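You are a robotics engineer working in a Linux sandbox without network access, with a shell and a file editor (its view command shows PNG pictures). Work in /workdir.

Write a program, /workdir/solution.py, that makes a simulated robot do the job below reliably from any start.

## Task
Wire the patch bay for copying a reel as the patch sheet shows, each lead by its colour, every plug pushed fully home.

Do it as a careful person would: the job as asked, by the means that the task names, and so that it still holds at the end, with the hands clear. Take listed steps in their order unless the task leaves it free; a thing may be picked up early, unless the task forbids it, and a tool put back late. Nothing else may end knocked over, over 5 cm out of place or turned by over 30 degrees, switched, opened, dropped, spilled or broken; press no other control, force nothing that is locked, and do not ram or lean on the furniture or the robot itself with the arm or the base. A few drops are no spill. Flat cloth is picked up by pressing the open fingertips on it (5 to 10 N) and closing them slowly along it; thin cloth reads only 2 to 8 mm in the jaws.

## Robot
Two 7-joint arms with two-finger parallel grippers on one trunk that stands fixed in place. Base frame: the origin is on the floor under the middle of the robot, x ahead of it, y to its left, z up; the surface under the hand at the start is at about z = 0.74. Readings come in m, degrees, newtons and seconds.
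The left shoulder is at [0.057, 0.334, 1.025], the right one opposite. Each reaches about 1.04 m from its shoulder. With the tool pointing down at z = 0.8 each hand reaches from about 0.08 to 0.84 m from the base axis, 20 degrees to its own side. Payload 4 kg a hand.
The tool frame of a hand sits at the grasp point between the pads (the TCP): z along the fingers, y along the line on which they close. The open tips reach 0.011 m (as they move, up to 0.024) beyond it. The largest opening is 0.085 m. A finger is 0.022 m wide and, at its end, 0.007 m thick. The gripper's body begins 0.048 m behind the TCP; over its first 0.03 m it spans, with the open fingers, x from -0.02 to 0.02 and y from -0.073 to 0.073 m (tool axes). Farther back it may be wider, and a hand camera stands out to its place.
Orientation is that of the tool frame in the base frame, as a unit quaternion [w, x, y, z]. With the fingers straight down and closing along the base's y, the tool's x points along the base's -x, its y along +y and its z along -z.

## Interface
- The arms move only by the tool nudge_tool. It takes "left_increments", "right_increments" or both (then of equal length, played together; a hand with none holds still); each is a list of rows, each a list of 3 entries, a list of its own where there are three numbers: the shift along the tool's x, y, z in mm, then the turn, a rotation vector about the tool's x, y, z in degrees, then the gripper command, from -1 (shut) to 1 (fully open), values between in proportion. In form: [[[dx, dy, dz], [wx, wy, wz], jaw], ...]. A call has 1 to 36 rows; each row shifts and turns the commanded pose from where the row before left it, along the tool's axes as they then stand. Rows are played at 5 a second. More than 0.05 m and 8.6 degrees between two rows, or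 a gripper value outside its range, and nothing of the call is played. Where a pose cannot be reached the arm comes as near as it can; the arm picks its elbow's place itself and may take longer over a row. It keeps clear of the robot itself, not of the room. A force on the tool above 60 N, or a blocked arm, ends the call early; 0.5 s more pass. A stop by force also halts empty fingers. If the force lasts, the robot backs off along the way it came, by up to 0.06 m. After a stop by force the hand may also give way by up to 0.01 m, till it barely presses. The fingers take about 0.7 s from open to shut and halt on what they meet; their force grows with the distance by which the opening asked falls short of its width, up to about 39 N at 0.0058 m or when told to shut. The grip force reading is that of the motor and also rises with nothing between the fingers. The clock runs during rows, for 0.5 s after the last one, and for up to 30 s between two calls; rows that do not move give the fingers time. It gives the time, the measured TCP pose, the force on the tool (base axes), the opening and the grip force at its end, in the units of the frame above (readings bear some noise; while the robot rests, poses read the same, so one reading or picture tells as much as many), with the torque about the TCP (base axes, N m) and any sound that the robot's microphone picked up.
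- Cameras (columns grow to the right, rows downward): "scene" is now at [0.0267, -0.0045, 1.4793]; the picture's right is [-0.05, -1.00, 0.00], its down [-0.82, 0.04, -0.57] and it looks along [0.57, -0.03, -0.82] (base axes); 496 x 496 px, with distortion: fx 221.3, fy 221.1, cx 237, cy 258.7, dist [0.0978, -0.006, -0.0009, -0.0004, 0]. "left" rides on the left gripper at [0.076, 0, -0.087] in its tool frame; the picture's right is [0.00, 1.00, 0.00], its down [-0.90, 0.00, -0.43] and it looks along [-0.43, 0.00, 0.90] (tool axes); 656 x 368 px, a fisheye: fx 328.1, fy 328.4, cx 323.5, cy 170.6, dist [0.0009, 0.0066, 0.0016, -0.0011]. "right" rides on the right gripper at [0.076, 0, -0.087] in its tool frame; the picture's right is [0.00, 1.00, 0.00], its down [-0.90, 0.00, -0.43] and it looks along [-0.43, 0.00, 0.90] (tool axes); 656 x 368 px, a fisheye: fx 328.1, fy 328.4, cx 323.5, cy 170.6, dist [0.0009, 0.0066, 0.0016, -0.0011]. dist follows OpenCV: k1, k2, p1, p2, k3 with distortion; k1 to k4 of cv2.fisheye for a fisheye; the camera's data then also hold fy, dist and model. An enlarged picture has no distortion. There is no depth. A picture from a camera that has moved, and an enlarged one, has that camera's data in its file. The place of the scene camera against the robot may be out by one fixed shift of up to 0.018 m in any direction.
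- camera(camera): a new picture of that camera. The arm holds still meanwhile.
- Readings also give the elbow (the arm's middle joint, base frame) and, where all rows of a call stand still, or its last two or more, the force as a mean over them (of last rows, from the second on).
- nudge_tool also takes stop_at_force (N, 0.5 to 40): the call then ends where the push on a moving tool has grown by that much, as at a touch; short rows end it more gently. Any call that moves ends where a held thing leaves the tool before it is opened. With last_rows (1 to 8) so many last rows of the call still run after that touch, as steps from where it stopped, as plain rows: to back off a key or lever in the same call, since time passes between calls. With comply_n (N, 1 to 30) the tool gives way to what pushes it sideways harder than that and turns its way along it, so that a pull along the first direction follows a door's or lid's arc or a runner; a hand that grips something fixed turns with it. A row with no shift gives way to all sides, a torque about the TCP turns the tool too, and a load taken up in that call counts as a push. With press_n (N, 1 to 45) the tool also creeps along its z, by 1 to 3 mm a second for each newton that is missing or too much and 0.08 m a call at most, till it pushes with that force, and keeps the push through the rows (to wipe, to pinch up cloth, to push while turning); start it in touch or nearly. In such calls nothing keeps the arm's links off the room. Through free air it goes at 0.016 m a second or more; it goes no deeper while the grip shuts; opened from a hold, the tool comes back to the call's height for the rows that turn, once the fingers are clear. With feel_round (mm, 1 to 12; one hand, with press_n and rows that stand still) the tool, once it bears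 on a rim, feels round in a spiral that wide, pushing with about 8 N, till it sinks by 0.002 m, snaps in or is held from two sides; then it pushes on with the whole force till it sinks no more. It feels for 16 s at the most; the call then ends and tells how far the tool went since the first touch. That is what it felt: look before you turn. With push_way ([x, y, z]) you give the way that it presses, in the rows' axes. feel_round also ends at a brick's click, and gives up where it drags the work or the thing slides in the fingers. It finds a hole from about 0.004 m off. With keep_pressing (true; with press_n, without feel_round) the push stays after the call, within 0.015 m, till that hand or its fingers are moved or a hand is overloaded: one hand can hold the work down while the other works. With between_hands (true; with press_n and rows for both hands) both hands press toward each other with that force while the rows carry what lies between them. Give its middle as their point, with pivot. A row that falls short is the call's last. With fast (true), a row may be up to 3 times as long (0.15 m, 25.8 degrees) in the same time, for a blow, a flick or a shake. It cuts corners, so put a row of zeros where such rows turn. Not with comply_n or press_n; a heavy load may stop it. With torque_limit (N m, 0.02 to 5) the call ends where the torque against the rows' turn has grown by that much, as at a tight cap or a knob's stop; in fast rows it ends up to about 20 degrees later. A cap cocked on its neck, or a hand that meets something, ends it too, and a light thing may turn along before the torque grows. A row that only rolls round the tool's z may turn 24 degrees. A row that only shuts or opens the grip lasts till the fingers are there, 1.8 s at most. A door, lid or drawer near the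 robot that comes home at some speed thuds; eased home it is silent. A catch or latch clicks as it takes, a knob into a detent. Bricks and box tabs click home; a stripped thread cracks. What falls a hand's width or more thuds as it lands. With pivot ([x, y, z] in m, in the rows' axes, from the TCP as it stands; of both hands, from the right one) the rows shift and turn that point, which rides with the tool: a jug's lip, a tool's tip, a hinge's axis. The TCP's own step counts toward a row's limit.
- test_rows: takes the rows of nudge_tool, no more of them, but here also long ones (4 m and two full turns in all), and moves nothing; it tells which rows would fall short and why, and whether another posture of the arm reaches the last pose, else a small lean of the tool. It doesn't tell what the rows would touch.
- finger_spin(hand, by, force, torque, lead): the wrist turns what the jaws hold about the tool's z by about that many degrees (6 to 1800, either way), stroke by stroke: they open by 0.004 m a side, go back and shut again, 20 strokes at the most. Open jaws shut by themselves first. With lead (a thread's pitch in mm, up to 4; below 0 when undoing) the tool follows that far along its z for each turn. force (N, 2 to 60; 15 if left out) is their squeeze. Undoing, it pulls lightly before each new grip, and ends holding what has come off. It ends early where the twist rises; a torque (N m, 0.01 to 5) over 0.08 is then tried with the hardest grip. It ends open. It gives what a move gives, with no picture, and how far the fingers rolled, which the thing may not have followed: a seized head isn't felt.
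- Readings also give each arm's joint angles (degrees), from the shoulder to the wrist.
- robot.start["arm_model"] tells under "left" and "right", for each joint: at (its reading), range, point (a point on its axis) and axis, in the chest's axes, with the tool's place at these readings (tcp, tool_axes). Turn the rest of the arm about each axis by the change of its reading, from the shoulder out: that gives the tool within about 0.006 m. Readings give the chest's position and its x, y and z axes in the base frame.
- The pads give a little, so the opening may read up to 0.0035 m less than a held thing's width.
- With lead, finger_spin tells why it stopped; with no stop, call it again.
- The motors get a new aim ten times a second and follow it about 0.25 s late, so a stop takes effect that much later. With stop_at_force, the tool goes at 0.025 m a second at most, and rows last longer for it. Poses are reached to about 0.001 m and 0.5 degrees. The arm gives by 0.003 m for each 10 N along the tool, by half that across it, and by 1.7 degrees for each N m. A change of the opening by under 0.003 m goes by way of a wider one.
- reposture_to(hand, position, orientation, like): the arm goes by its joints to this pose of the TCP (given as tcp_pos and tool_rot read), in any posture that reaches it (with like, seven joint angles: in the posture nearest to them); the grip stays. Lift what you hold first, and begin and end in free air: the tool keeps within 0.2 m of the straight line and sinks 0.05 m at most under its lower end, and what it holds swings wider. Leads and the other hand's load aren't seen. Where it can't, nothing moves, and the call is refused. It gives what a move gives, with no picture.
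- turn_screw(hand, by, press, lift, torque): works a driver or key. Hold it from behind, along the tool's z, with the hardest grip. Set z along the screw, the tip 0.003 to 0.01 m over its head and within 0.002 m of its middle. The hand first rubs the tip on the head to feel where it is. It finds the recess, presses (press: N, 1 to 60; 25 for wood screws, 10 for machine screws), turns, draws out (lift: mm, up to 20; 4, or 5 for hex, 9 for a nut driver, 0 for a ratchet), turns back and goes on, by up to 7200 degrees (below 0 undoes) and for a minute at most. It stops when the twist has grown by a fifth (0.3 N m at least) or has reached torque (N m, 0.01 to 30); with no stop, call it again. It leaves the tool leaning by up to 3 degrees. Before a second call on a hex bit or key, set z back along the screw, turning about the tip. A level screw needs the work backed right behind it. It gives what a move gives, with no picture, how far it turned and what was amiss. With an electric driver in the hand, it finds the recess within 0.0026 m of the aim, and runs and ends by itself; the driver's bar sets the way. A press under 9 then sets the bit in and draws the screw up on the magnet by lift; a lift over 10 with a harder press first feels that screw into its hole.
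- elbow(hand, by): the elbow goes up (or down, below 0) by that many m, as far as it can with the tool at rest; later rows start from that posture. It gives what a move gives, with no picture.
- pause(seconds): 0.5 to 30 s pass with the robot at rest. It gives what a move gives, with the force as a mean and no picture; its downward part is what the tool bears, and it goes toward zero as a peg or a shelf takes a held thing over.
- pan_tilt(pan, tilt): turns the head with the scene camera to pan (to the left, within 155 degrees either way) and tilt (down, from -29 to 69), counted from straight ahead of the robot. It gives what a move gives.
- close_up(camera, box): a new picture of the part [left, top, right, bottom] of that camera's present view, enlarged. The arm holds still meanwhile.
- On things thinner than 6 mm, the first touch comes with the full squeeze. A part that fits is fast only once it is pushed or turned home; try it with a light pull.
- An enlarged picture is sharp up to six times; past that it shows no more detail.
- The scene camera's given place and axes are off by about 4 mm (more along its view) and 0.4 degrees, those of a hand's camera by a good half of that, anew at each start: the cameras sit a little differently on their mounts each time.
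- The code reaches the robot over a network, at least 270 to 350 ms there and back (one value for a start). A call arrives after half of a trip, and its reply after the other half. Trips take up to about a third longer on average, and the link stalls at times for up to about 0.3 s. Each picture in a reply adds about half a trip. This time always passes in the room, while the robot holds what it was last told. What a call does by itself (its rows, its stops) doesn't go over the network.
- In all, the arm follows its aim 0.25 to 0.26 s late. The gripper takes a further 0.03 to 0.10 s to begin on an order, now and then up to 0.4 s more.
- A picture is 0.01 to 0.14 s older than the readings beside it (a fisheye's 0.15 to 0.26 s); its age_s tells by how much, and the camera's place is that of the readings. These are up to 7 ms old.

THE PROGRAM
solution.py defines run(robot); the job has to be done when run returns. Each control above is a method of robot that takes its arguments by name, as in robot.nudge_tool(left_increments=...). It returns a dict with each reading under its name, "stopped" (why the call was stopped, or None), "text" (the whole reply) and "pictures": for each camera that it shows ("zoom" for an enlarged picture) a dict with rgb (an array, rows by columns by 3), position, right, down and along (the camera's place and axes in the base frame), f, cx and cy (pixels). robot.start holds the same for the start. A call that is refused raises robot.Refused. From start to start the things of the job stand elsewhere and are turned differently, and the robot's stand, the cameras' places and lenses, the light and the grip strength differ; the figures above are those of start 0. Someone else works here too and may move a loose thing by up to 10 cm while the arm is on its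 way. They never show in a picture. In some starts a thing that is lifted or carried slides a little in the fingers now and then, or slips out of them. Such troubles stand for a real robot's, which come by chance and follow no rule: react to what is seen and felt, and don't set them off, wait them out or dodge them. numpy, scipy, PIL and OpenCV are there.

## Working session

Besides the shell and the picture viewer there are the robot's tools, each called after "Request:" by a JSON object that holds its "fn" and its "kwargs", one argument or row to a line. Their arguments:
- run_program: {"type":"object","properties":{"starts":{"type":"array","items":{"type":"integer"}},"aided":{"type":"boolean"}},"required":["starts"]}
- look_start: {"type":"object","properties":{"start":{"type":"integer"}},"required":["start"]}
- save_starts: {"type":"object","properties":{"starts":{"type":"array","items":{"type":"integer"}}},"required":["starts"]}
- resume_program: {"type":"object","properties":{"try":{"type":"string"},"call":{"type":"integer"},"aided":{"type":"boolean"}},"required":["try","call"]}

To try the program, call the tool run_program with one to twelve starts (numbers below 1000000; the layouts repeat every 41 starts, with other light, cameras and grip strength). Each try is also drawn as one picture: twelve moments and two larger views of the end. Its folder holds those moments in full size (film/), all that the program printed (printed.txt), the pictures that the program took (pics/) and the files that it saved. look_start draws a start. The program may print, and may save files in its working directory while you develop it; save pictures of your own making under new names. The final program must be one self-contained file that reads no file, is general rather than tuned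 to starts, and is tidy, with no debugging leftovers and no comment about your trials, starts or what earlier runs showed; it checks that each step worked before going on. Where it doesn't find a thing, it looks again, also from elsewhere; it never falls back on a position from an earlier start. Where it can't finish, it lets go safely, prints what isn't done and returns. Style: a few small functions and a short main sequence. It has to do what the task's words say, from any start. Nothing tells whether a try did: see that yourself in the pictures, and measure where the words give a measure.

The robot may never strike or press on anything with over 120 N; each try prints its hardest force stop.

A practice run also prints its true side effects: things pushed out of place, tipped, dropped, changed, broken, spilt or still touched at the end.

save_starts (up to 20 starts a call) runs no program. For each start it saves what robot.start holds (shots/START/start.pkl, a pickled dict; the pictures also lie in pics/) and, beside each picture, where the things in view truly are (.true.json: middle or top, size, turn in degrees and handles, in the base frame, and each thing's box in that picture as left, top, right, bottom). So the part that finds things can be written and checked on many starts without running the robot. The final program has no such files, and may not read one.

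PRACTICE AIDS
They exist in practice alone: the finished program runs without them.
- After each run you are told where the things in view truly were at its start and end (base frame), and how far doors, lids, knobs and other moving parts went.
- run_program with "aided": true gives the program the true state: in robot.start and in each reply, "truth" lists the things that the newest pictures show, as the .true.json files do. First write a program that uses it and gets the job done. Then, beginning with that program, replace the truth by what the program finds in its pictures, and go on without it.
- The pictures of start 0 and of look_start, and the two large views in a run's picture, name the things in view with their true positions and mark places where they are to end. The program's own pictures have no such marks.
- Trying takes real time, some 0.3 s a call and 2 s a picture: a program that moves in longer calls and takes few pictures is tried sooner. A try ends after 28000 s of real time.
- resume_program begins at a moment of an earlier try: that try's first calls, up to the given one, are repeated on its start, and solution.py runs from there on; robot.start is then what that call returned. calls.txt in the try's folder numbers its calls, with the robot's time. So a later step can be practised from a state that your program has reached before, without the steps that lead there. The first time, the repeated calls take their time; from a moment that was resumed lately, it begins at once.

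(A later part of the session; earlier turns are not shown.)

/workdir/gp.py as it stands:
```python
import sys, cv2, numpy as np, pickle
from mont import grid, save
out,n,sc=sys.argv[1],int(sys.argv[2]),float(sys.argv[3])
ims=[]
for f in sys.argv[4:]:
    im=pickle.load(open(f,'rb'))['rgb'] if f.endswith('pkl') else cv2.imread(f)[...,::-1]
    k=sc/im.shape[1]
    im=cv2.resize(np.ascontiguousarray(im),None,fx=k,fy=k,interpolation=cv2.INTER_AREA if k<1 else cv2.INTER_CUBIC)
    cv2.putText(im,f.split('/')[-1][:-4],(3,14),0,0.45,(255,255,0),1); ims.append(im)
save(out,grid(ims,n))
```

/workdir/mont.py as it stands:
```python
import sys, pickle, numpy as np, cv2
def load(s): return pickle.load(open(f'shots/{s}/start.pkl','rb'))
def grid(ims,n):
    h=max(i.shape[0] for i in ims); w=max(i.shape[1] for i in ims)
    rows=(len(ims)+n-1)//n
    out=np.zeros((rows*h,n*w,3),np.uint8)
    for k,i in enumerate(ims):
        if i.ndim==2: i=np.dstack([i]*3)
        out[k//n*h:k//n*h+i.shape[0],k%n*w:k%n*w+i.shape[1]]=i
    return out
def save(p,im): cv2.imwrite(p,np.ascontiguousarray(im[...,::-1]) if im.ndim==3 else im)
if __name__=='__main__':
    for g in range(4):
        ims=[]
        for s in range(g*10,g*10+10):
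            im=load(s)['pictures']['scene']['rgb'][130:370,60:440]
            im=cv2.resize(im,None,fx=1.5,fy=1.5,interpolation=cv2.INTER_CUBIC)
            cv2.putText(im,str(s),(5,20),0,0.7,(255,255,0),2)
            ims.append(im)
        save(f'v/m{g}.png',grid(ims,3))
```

```bash
cd /workdir; grep -v -E "  pic|> scan|> inspect|grip (left|right) 0.0[23]|^.{0,12}Not done|! plug_in|snap'" runs/015_start0/log.txt | cut -c1-210 | head -120
```

```text
[4 3] > survey []
[11 15] > calibrate [left, Place([ 0.552 -0.036  0.79 ] -1.00)]
[12 17]   grip left 0.085 0.0851 0.2 ([0.3503 0.5    1.1002] h-90 d70) [-0.2, 0.5, 0.3] [-87  23 -64  85   2  93 113]
[24 40]   cal Place([ 0.555  -0.0416  0.7889] 0.13) [ 0.0011  0.0008 -0.003   0.      0.0009 -0.0052] [ 0.0696 -0.1208]
[24 40] > calibrate [right, Place([ 0.552 -0.036  0.79 ] -1.00)]
[25 42]   grip right 0.085 0.0852 0.0 ([ 0.35   -0.4997  1.0997] h90 d70) [0.5, -0.2, 0.1] [-87  22 -64  85   2  93 114]
[37 65]   cal Place([ 0.5549 -0.0408  0.7887] 0.16) [ 0.0026  0.0007  0.0024 -0.0034 -0.002  -0.0028] [ 0.0476 -0.1244]
[38 65] > plug_in [yellow, 11]
[46 73] < inspect {yellow: [P([0.4121 0.1884 0.7464] h-74 d0 s0.99 e[0, 0, -1]), P([0.3699 0.1763 0.7464] h-74 d0 s0.99 e[0, -1, -1])]} cpu 1.6
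[47 73] > take [left, P([0.3699 0.1763 0.7464] h-74 d0 s0.99 e[0, -1, -1]), [([0.3666 0.1882 0.7604] h-74 d30), 0.034, 30, 0, False], yellow]
[49 78]   relook 0.9863520777926169 [ 0.4857 -1.0601  0.    ] -0.31413723533077587
[54 85]   grip left 0.0 0.015 39.0 ([0.3676 0.1893 0.7618] h-74 d30) [0.5, -0.3, 1.9] [-66  85 -51 136   4  -2 112]
[55 85] > lay_out [left, 11]
[58 98] > insert [left, 11, True]
[60 103] ! insert the left hand did not get where it was sent
[61 104] > plug_in [yellow, 11]
[70 124] < inspect {yellow: [P([0.455  0.0289 0.7464] h61 d0 s0.98 e[0, 1, -1])]} cpu 2.0
[70 124] > plug_in [blue, 8]
[80 140] < inspect {blue: [P([ 0.4147 -0.2252  0.7464] h84 d0 s0.99 e[1, 1, -1]), P([ 0.4585 -0.2295  0.7464] h84 d0 s0.98 e[1, 0, -1])]} cpu 1.7
[81 140] > take [right, P([ 0.4147 -0.2252  0.7464] h84 d0 s0.99 e[1, 1, -1]), [([ 0.4134 -0.2374  0.7604] h84 d30), 0.034, 30, 0, False], blue]
[83 145]   relook 0.9718538281226394 [0.6824 1.2872 0.    ] 0.09292773462215109
[88 153]   grip right 0.0 0.0148 38.4 ([ 0.4133 -0.2373  0.7615] h84 d30) [-1.9, 0.3, 2.0] [-64  80 -53 118   3  27 114]
[89 153] > lay_out [right, 8]
[92 164] > insert [right, 8, True]
[99 175] peck (0.0, 0.0) 9.2 [-1.3, -2.4, 1.2]
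[100 179] home 29.7 [-4.6, -5.5, 17.6] snap
[102 184] > plug_in [blue, 2]
[111 204] < inspect {blue: [P([ 0.4113 -0.0203  0.7464] h127 d0 s0.94 e[0, 1, -3])], yellow: [P([0.455  0.0294 0.7464] h61 d0 s0.96 e[0, 1, -1])]} cpu 1.2
[112 204] > take [right, P([ 0.4113 -0.0203  0.7464] h127 d0 s0.94 e[0, 1, -3]), [([ 0.4088 -0.0169  0.7644] h307 d80), 0.034, 80, 0, True], blue]
[114 211]   relook 0.9633099196374679 [-2.5221  0.8599  0.    ] 0.42794956087061564
[120 220]   FORCE right [0.5, 1.9, 3.7] [0.4104, -0.0169, 0.7671]
[120 220]   grip right 0.0 0.0146 38.7 ([ 0.4104 -0.0169  0.7671] h-54 d80) [0.5, 1.9, 3.7] [ 62  45  22 101  -9  38 -93]
[121 220] > put_down [right, [([ 0.4088 -0.0169  0.7644] h307 d80), 0.034, 80, 0, True], blue]
[121 220] > free_spot [right, [([ 0.4088 -0.0169  0.7644] h307 d80), 0.034, 80, 0, True], blue]
[121 220] < free_spot P([0.3947 0.0981 0.7464] h90 d0 s1.00 e[-58, 76, -5]) cpu 0.0
[125 228] < put_down [0.3947 0.0981 0.7464] cpu 0.0
[129 236] < inspect {blue: [P([0.3984 0.0924 0.7464] h112 d0 s0.97 e[0, 1, -2])]} cpu 1.4
[130 236] > take [right, P([0.3984 0.0924 0.7464] h112 d0 s0.97 e[0, 1, -2]), [([0.3968 0.0962 0.7644] h292 d80), 0.034, 80, 0, True], blue]
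[132 244]   relook 0.9752143293113114 [-2.0471  0.0926  0.    ] -0.04373453983089348
[138 252]   FORCE right [-0.4, -0.4, 3.4] [0.3964, 0.0986, 0.7657]
[138 252]   grip right 0.0 0.0148 38.8 ([0.3964 0.0986 0.7657] h-68 d80) [-0.4, -0.4, 3.4] [  70   55   26   79  -16   56 -112]
[139 252] > put_down [right, [([0.3968 0.0962 0.7644] h292 d80), 0.034, 80, 0, True], blue]
[139 252] > free_spot [right, [([0.3968 0.0962 0.7644] h292 d80), 0.034, 80, 0, True], blue]
[139 252] < free_spot P([0.3947 0.0981 0.7464] h90 d0 s1.00 e[-1, 7, -1]) cpu 0.0
[143 261] < put_down [0.3947 0.0981 0.7464] cpu 0.0
[147 268] < inspect {blue: [P([0.3988 0.0903 0.7464] h113 d0 s0.96 e[0, 1, -2])]} cpu 1.2
[148 268] > take [right, P([0.3988 0.0903 0.7464] h113 d0 s0.96 e[0, 1, -2]), [([0.3972 0.0941 0.7644] h293 d80), 0.034, 80, 0, True], blue]
[150 276]   relook 0.9725059206809601 [-2.0322  0.2155  0.    ] 0.0418553413949212
[156 284]   FORCE right [-0.7, 0.7, 3.5] [0.3961, 0.0926, 0.7658]
[156 284]   grip right 0.0 0.0146 39.4 ([0.3961 0.0926 0.7658] h-67 d80) [-0.7, 0.7, 3.5] [  71   54   27   81  -16   54 -110]
[157 284] > put_down [right, [([0.3972 0.0941 0.7644] h293 d80), 0.034, 80, 0, True], blue]
[157 284] > free_spot [right, [([0.3972 0.0941 0.7644] h293 d80), 0.034, 80, 0, True], blue]
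[157 284] < free_spot P([0.3947 0.0981 0.7464] h90 d0 s1.00 e[1, 9, -1]) cpu 0.0
[161 293] < put_down [0.3947 0.0981 0.7464] cpu 0.0
[161 293] > plug_in [blue, 2]
[170 316] < inspect {blue: [P([0.3994 0.0941 0.7464] h112 d0 s0.98 e[0, 0, -2])], yellow: [P([0.4521 0.0185 0.7464] h58 d0 s0.76 e[1, 0, -2])]} cpu 1.5
[171 316] > take [left, P([0.3994 0.0941 0.7464] h112 d0 s0.98 e[0, 0, -2]), [([0.3978 0.0979 0.7644] h292 d80), 0.034, 80, 0, True], blue]
[173 320]   relook 0.966814753775634 [-0.5019  0.9981  0.    ] -0.41749666412397346
[179 330]   grip left 0.0 0.015 38.9 ([0.3983 0.0984 0.7656] h-68 d80) [1.5, 0.4, 2.4] [ 17  38 -18 121  20  15  19]
[180 330] > put_down [left, [([0.3978 0.0979 0.7644] h292 d80), 0.034, 80, 0, True], blue]
[180 330] > free_spot [left, [([0.3978 0.0979 0.7644] h292 d80), 0.034, 80, 0, True], blue]
[180 330] < free_spot P([0.3947 0.0781 0.7464] h90 d0 s1.00 e[-2, -15, -1]) cpu 0.0
[184 338] < put_down [0.3947 0.0781 0.7464] cpu 0.0
[188 341] < inspect {blue: [P([0.3986 0.0729 0.7464] h116 d0 s0.97 e[0, 0, -1])], yellow: [P([0.4512 0.0176 0.7464] h58 d0 s0.90 e[0, -1, -2])]} cpu 1.3
[189 341] > take [left, P([0.3986 0.0729 0.7464] h116 d0 s0.97 e[0, 0, -1]), [([0.3967 0.0767 0.7644] h296 d80), 0.034, 80, 0, True], blue]
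[191 346]   relook 0.9704649707345014 [-0.3517  1.582   0.    ] -0.17485112909082545
[196 353]   FORCE left [-1.8, -0.4, 2.4] [0.3952, 0.076, 0.766]
[196 353]   grip left 0.0 0.0149 38.7 ([0.3952 0.076  0.766 ] h-64 d80) [-1.8, -0.4, 2.4] [ 21  38 -17 120  21  14  11]
[197 353] > put_down [left, [([0.3967 0.0767 0.7644] h296 d80), 0.034, 80, 0, True], blue]
[197 353] > free_spot [left, [([0.3967 0.0767 0.7644] h296 d80), 0.034, 80, 0, True], blue]
[197 353] < free_spot P([0.3947 0.0781 0.7464] h90 d0 s1.00 e[2, 6, -1]) cpu 0.0
[201 362] < put_down [0.3947 0.0781 0.7464] cpu 0.0
[205 365] < inspect {blue: [P([0.3986 0.0734 0.7464] h116 d0 s0.97 e[0, 0, -1])], yellow: [P([0.4513 0.0174 0.7464] h58 d0 s0.90 e[-1, 0, -2])]} cpu 1.4
[206 365] > take [left, P([0.3986 0.0734 0.7464] h116 d0 s0.97 e[0, 0, -1]), [([0.3968 0.0772 0.7644] h296 d80), 0.034, 80, 0, True], blue]
[208 369]   relook 0.9709780815810883 [0.1475 1.6107 0.    ] -0.11579379135844192
[214 377]   grip left 0.0 0.0148 38.3 ([0.3975 0.0768 0.7657] h-64 d80) [-0.1, 1.0, 2.1] [ 20  39 -17 120  22  15  10]
[215 377] > put_down [left, [([0.3968 0.0772 0.7644] h296 d80), 0.034, 80, 0, True], blue]
[215 377] > free_spot [left, [([0.3968 0.0772 0.7644] h296 d80), 0.034, 80, 0, True], blue]
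[215 377] < free_spot P([0.3947 0.0781 0.7464] h90 d0 s1.00 e[0, 6, -1]) cpu 0.0
[219 386] < put_down [0.3947 0.0781 0.7464] cpu 0.0
[219 386] > plug_in [white, 7]
[228 400] < inspect {red: [P([0.5173 0.2449 0.7464] h-90 d0 s0.99 e[0, 0, -1])], white: [P([0.5834 0.2339 0.7464] h-100 d0 s0.98 e[0, 0, -1]), P([0.6268 0.2263 0.7464] h-99 d0 s0.95 e[0, -1, -1])]} cpu 1.5
[229 400] > take [left, P([0.5834 0.2339 0.7464] h-100 d0 s0.98 e[0, 0, -1]), [([0.5841 0.238  0.7644] h-100 d80), 0.034, 80, 0, False], white]
[231 404]   relook 0.9230240118714573 [0.4764 1.5846 0.    ] -0.3406842506441592
[236 413]   FORCE left [-0.8, 0.0, 3.2] [0.5844, 0.2379, 0.7657]
[236 413]   grip left 0.0 0.0149 38.4 ([0.5844 0.2379 0.7657] h-100 d80) [-0.8, 0.0, 3.2] [-17  56 -38  86  28  48  74]
[237 413] > put_down [left, [([0.5841 0.238  0.7644] h-100 d80), 0.034, 80, 0, False], white]
[237 413] > free_spot [left, [([0.5841 0.238  0.7644] h-100 d80), 0.034, 80, 0, False], white]
[237 413] < free_spot P([0.3945 0.1981 0.7464] h-90 d0 s1.00 e[-79, -47, -1]) cpu 0.0
[241 422] < put_down [0.3945 0.1981 0.7464] cpu 0.1
[245 426] < inspect {red: [P([0.4732 0.245  0.7464] h-90 d0 s0.74 e[0, 0, -1])], white: [P([0.3964 0.1968 0.7464] h-109 d0 s0.97 e[-1, -1, -2])]} cpu 1.2
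[246 426] > take [left, P([0.3964 0.1968 0.7464] h-109 d0 s0.97 e[-1, -1, -2]), [([0.4005 0.2084 0.7604] h-109 d30), 0.034, 30, 0, False], white]
[248 430]   relook 0.9454619297265022 [-0.5237 -2.174   0.    ] -0.3228400588562863
[254 439]   grip left 0.0 0.0144 39.0 ([0.4004 0.2104 0.7617] h-109 d30) [-0.1, 0.6, 1.5] [-51  82 -56 102  11  51 112]
[255 439] > lay_out [left, 7]
[258 450] > insert [left, 7, True]
[265 463] peck (0.0, 0.0) 8.2 [1.3, 4.2, 3.0]
[266 466] home 27.9 [-6.3, 8.7, 20.9] snap
[268 471] > plug_in [white, 5]
[277 486] < inspect {blue: [P([0.3997 0.0756 0.7464] h116 d0 s0.98 e[0, 1, -2])], yellow: [P([0.4521 0.0182 0.7464] h58 d0 s0.90 e[0, 1, -2])], white: [P([0.4147 0.0172 0.7543] h-120 d15 s0.97 e[-1, -1, -1])]} 
[278 486] > take [left, P([0.4147 0.0172 0.7543] h-120 d15 s0.97 e[-1, -1, -1]), [([0.4045 0.0058 0.7698] h60 d49), 0.028, 64.53, 0, True], white]
[280 495]   relook 0.9631713941847715 [-0.3075  0.3915  0.    ] 0.06144203795886938
[286 505]   grip left 0.0 0.0148 39.3 ([0.4064 0.0061 0.7685] h60 d49) [-0.2, -0.4, 0.6] [  86   64   42   84   -2   61 -117]
[287 505] > put_down [left, [([0.4045 0.0058 0.7698] h60 d49), 0.028, 64.53, 0, True], white]
[287 505] > free_spot [left, [([0.4045 0.0058 0.7698] h60 d49), 0.028, 64.53, 0, True], white]
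[287 505] < free_spot P([ 0.3749 -0.002   0.7464] h-90 d0 s1.00 e[-36, -25, -8]) cpu 0.0
[291 514] < put_down [ 0.3749 -0.002   0.7464] cpu 0.0
[295 522] < inspect {blue: [P([0.399  0.0778 0.7464] h116 d0 s0.84 e[-1, 1, -2])], yellow: [P([0.4533 0.0192 0.7464] h57 d0 s0.90 e[0, 1, -1])], white: [P([0.3762 0.0011 0.7464] h-126 d0 s0.96 e[0, 0, -2])]} cp
[296 522] > take [left, P([0.3762 0.0011 0.7464] h-126 d0 s0.96 e[0, 0, -2]), [([0.3787 0.0044 0.7644] h-126 d80), 0.034, 80, 0, False], white]
[298 526]   relook 0.9283140348661345 [1.1023 1.0701 0.    ] 0.39642590331884264
[304 536]   grip left 0.0 0.0149 38.7 ([0.3779 0.0035 0.766 ] h-126 d80) [-1.4, 0.0, 2.6] [ 11  52 -45 105  40  39  52]
[305 536] > put_down [left, [([0.3787 0.0044 0.7644] h-126 d80), 0.034, 80, 0, False], white]
[305 536] > free_spot [left, [([0.3787 0.0044 0.7644] h-126 d80), 0.034, 80, 0, False], white]
[305 536] < free_spot P([ 0.3749 -0.002   0.7464] h-90 d0 s1.00 e[4, -5, -2]) cpu 0.0
[309 545] < put_down [ 0.3749 -0.002   0.7464] cpu 0.1
[313 548] < inspect {blue: [P([0.4042 0.0774 0.7464] h113 d0 s0.69 e[0, 1, -2])], yellow: [P([0.4543 0.0182 0.7464] h60 d0 s0.90 e[0, 1, -1])], white: [P([ 0.3762 -0.0022  0.7464] h-125 d0 s0.95 e[0, -1, -2])]}
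[314 548] > take [left, P([ 0.3762 -0.0022  0.7464] h-125 d0 s0.95 e[0, -1, -2]), [([0.3786 0.0012 0.7644] h-125 d80), 0.034, 80, 0, False], white]
[316 552]   relook 0.9188839243949405 [1.5529 1.5276 0.    ] 0.2967368106663173
[320 560]   grip left 0.0 0.0148 38.9 ([0.3791 0.0008 0.7658] h-125 d80) [-0.2, 0.0, 2.7] [ 12  52 -44 104  39  38  51]
[321 560] > put_down [left, [([0.3786 0.0012 0.7644] h-125 d80), 0.034, 80, 0, False], white]
```

```bash
cd /workdir && cat > sc.sh <<'E'
#!/bin/bash
# sc.sh run : the middle scan pictures of a run
ls runs/$1/*_scan_s.pkl | awk 'NR%3==1'
E
chmod +x sc.sh; python gp.py v/a.png 4 400 $(./sc.sh 015_start0 | head -16)
```

```text
(no output)
```

View /workdir/v/a.png

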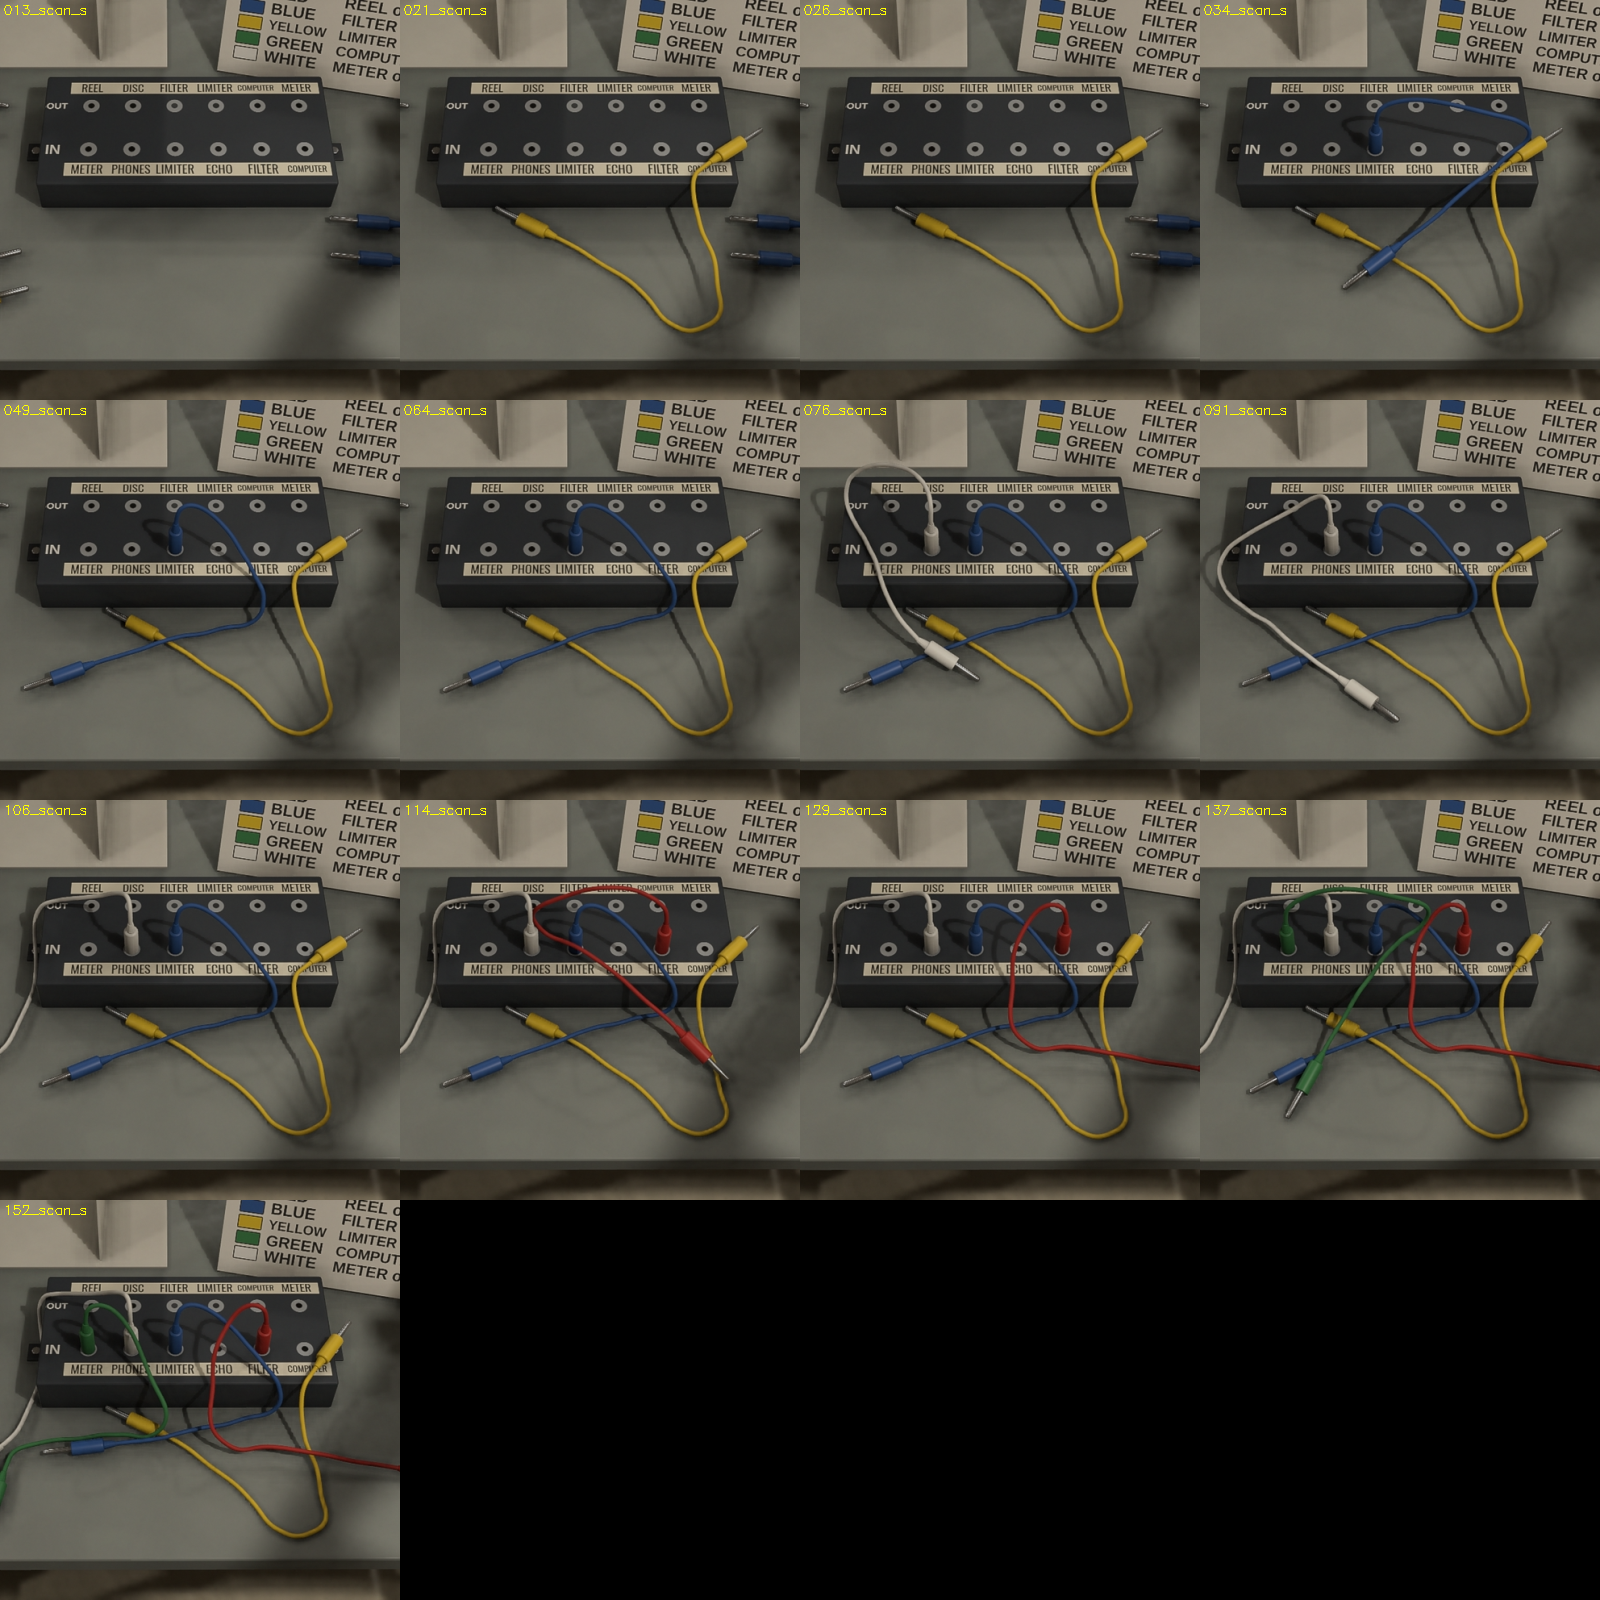

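```bash
cd /workdir && for s in 1 2; do grep -E "plug_in \[|^.{0,12}! (insert|take|put|lay|insp|plug_in there|plug_in no|plug_in the .* stay)|peck|home|test:|EXTRA.*(thud|force|block)|grip (left|right) 0.0 " runs/015_start$s/log.txt | cut -c1-130 | awk '/peck/{n++; if(n>2) next} !/peck/{n=0} {print}' | head -70; echo; done
```

```text
[38 82] > plug_in [yellow, 11]
[55 104]   grip left 0.0 0.0147 36.5 ([0.4403 0.3084 0.7617] h-93 d30) [-0.2, 0.3, 1.9] [-64  80 -53  99   5  52 117]
[66 128] peck (0.0, 0.0) 9.6 [1.9, 1.7, 1.0]
[67 132] home 29.9 [-0.2, 4.8, 12.3] snap
[69 135] ! insert the left hand did not get where it was sent
[69 135] > plug_in [yellow, 11]
[87 170]   grip right 0.0 0.0149 37.0 ([ 0.5018 -0.0115  0.7845] h176 d80) [0.7, -0.4, 0.1] [  8  65 -54  73  42  71 115]
[105 198]   grip right 0.0 0.0147 36.8 ([0.4916 0.0877 0.766 ] h137 d80) [-0.5, -0.2, 4.9] [ 20  64 -43  68  32  60  77]
[122 224]   grip right 0.0 0.0149 37.3 ([0.4992 0.1311 0.766 ] h136 d80) [0.5, 0.6, 2.2] [ 25  68 -43  58  32  65  77]
[127 234] ! plug_in the yellow plug does not stay where it is put
[127 234] > plug_in [blue, 8]
[146 265]   grip right 0.0 0.0149 37.3 ([ 0.4551 -0.0526  0.7616] h97 d30) [-1.2, -1.3, 2.2] [-36  86 -61 106  14  23  94]
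[152 281] ! insert the right hand did not get where it was sent
[153 282] > plug_in [blue, 8]
[170 316]   grip left 0.0 0.0148 36.6 ([0.5008 0.06   0.7657] h-62 d80) [-1.4, -0.8, 3.2] [ 15  46 -20 100  19  28  18]
[188 347]   grip left 0.0 0.0147 36.5 ([0.4747 0.0869 0.7615] h105 d30) [1.5, -0.3, 1.5] [  49   85   13   33 -162 -114   33]
[191 351] ! lay_out the left hand did not get where it was sent
[192 353] > plug_in [white, 7]
[208 394]   grip left 0.0 0.0148 37.2 ([0.7047 0.293  0.7657] h88 d80) [0.5, -0.6, 0.2] [ 15  63  18  57  -7  63 -91]
[223 425]   grip left 0.0 0.0148 36.5 ([ 0.4965 -0.0409  0.7635] h-92 d30) [0.1, -0.1, 0.0] [-23  87 -64 101  21  13  78]
[231 443] peck (0.0, 0.0) 9.3 [-0.7, 0.0, 0.8]
[232 447] home 31.5 [-5.1, 2.0, 12.4] snap
[234 452] > plug_in [white, 5]
[252 485]   grip left 0.0 0.0148 36.6 ([0.5107 0.1437 0.7913] h-171 d80) [-0.7, -0.5, 0.3] [ -9  60 -55  86  44  66 117]
[270 518]   grip left 0.0 0.0148 37.2 ([ 0.5023 -0.0473  0.7657] h67 d80) [0.0, 0.6, 2.6] [  56   57   20   72   -9   57 -105]
[288 553]   grip left 0.0 0.0147 36.8 ([ 0.4988 -0.0589  0.7661] h69 d80) [0.2, -1.2, 2.1] [  57   58   22   70  -11   59 -107]
[293 563] ! plug_in the white plug does not stay where it is put
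[293 563] > plug_in [white, 5]
[311 601]   grip right 0.0 0.015 36.9 ([ 0.5041 -0.0533  0.7657] h70 d80) [-0.3, 0.0, 2.3] [ 13  48 -23  98  21  31  25]
[328 628]   grip right 0.0 0.0146 37.1 ([ 0.4971 -0.0406  0.7659] h69 d80) [1.0, 0.8, 2.0] [ 16  47 -22  98  20  30  23]
[346 655]   grip right 0.0 0.0148 37.0 ([ 0.4976 -0.0422  0.7657] h68 d80) [1.1, -0.1, 2.1] [ 16  47 -21  98  18  30  23]
[351 664] ! plug_in the white plug does not stay where it is put
[351 664] > plug_in [red, 10]
[356 671] ! plug_in no loose red plug is in sight
[356 671] > plug_in [red, 10]
[359 671] ! plug_in no loose red plug is in sight
[359 671] > plug_in [green, 6]
[374 696]   grip right 0.0 0.0148 37.0 ([ 0.6469 -0.2025  0.7658] h110 d80) [-0.7, -1.0, 4.4] [-11  65 -42  67  31  61  83]
[392 723]   grip right 0.0 0.0147 36.4 ([ 0.5    -0.1891  0.7618] h110 d30) [-0.2, -0.3, 1.3] [-41  85 -59  82  10  62 110]
[398 739] ! insert the right hand did not get where it was sent
[399 741]   EXTRA nudge_tool {'heard': 'thud'} None
[399 741] > plug_in [green, 6]
[417 773]   grip left 0.0 0.0 26.9 ([0.4719 0.1888 0.7711] h-59 d68) [-1.1, 1.4, 4.6] [-14  42 -28 124   8   4  46]
[418 773] ! take the green plug is not in the jaws

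[38 72] > plug_in [yellow, 11]
[53 94]   grip left 0.0 0.0146 34.8 ([0.5085 0.1156 0.7617] h-63 d31) [0.5, -0.6, 1.7] [-44  84 -56 125  13 -17  83]
[59 111] ! insert the left hand did not get where it was sent
[60 112] > plug_in [yellow, 11]
[69 134] ! plug_in there is no way to grip the yellow plug
[69 134] > plug_in [blue, 8]
[87 168]   grip right 0.0 0.0221 35.0 ([ 0.5025 -0.163   0.7653] h59 d30) [0.7, -0.1, 7.4] [-52  86 -57 128  10 -18  89]
[88 168] ! take the blue plug is not in the jaws
[89 170] > plug_in [blue, 8]
[108 206]   grip right 0.0 0.0203 34.7 ([ 0.5058 -0.1655  0.7617] h52 d30) [-0.3, 0.6, 1.2] [-50  86 -55 132  10 -30  86]
[109 206] ! take the blue plug is not in the jaws
[110 208] > plug_in [white, 7]
[129 239]   grip left 0.0 0.0147 35.2 ([0.6971 0.2602 0.7617] h-90 d30) [-1.7, -0.1, 1.2] [-34  90 -58  46   2  72 106]
[131 243] ! lay_out the left hand did not get where it was sent
[132 245]   EXTRA nudge_tool {'heard': 'thud'} None
[132 245] > plug_in [white, 7]
[148 273]   grip left 0.0 0.0145 34.8 ([0.6498 0.3977 0.7614] h19 d30) [-0.6, 1.0, 2.1] [-21  69 -33 124 -24 -78  28]
[155 296] ! insert the left hand did not get where it was sent
[156 298]   EXTRA nudge_tool {'heard': 'thud'} None
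[156 298] > plug_in [red, 10]
[172 333]   grip left 0.0 0.0149 34.9 ([0.5943 0.2843 0.7616] h-92 d30) [1.2, 0.5, 1.9] [-47  86 -58  71   5  63 109]
[178 353] ! insert the left hand did not get where it was sent
[179 354] > plug_in [red, 10]
[196 390]   grip right 0.0 0.0149 34.6 ([ 0.5044 -0.0706  0.7656] h-149 d80) [-0.5, 1.1, 1.8] [  3  68 -60  78  54  75 144]
[213 418]   grip right 0.0 0.0147 34.0 ([0.4743 0.1717 0.7658] h113 d80) [0.6, 0.4, 2.3] [ 30  66 -40  62  32  58  49]
[230 445]   grip right 0.0 0.0146 34.5 ([0.4769 0.192  0.766 ] h113 d80) [-0.8, 1.0, 2.9] [ 32  68 -39  57  31  60  50]
[235 454] ! plug_in the red plug does not stay where it is put
[235 454] > plug_in [green, 6]
[254 488]   grip right 0.0 0.0147 34.8 ([ 0.6156 -0.3343  0.7616] h80 d30) [-1.4, -0.8, 1.8] [-54  85 -58  74   3  56 107]
[260 506] ! insert the right hand did not get where it was sent
[261 507] > plug_in [green, 6]
[279 540]   grip left 0.0 0.0064 33.4 ([0.5028 0.0824 0.7709] h-70 d60) [0.0, -0.4, 0.3] [-10  50 -36 114  10   5  49]
[281 544] ! put_down the left hand did not get where it was sent
```

```bash
cd /workdir && python - <<'E'
import glob,pickle,numpy as np,cv2
from mont import grid,save
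ims=[]
for s in (0,1,2):
    F=sorted(glob.glob(f'runs/015_start{s}/*.pkl'))
    for a,b in zip(F,F[1:]):
        if 'take' in a and 'insert' in b:
            for f in (a,b):
                p=pickle.load(open(f,'rb')); im=p['rgb']; h,w=im.shape[:2]
                im=cv2.resize(im[:,w//2-120:w//2+120],None,fx=.5,fy=.5,interpolation=cv2.INTER_AREA); cv2.putText(im,f'{s} '+f.split('/')[-1][:7],(2,12),0,.4,(255,255,0),1); ims.append(im)
save('v/a.png',grid(ims,12))
E
```

```text
(no output)
```

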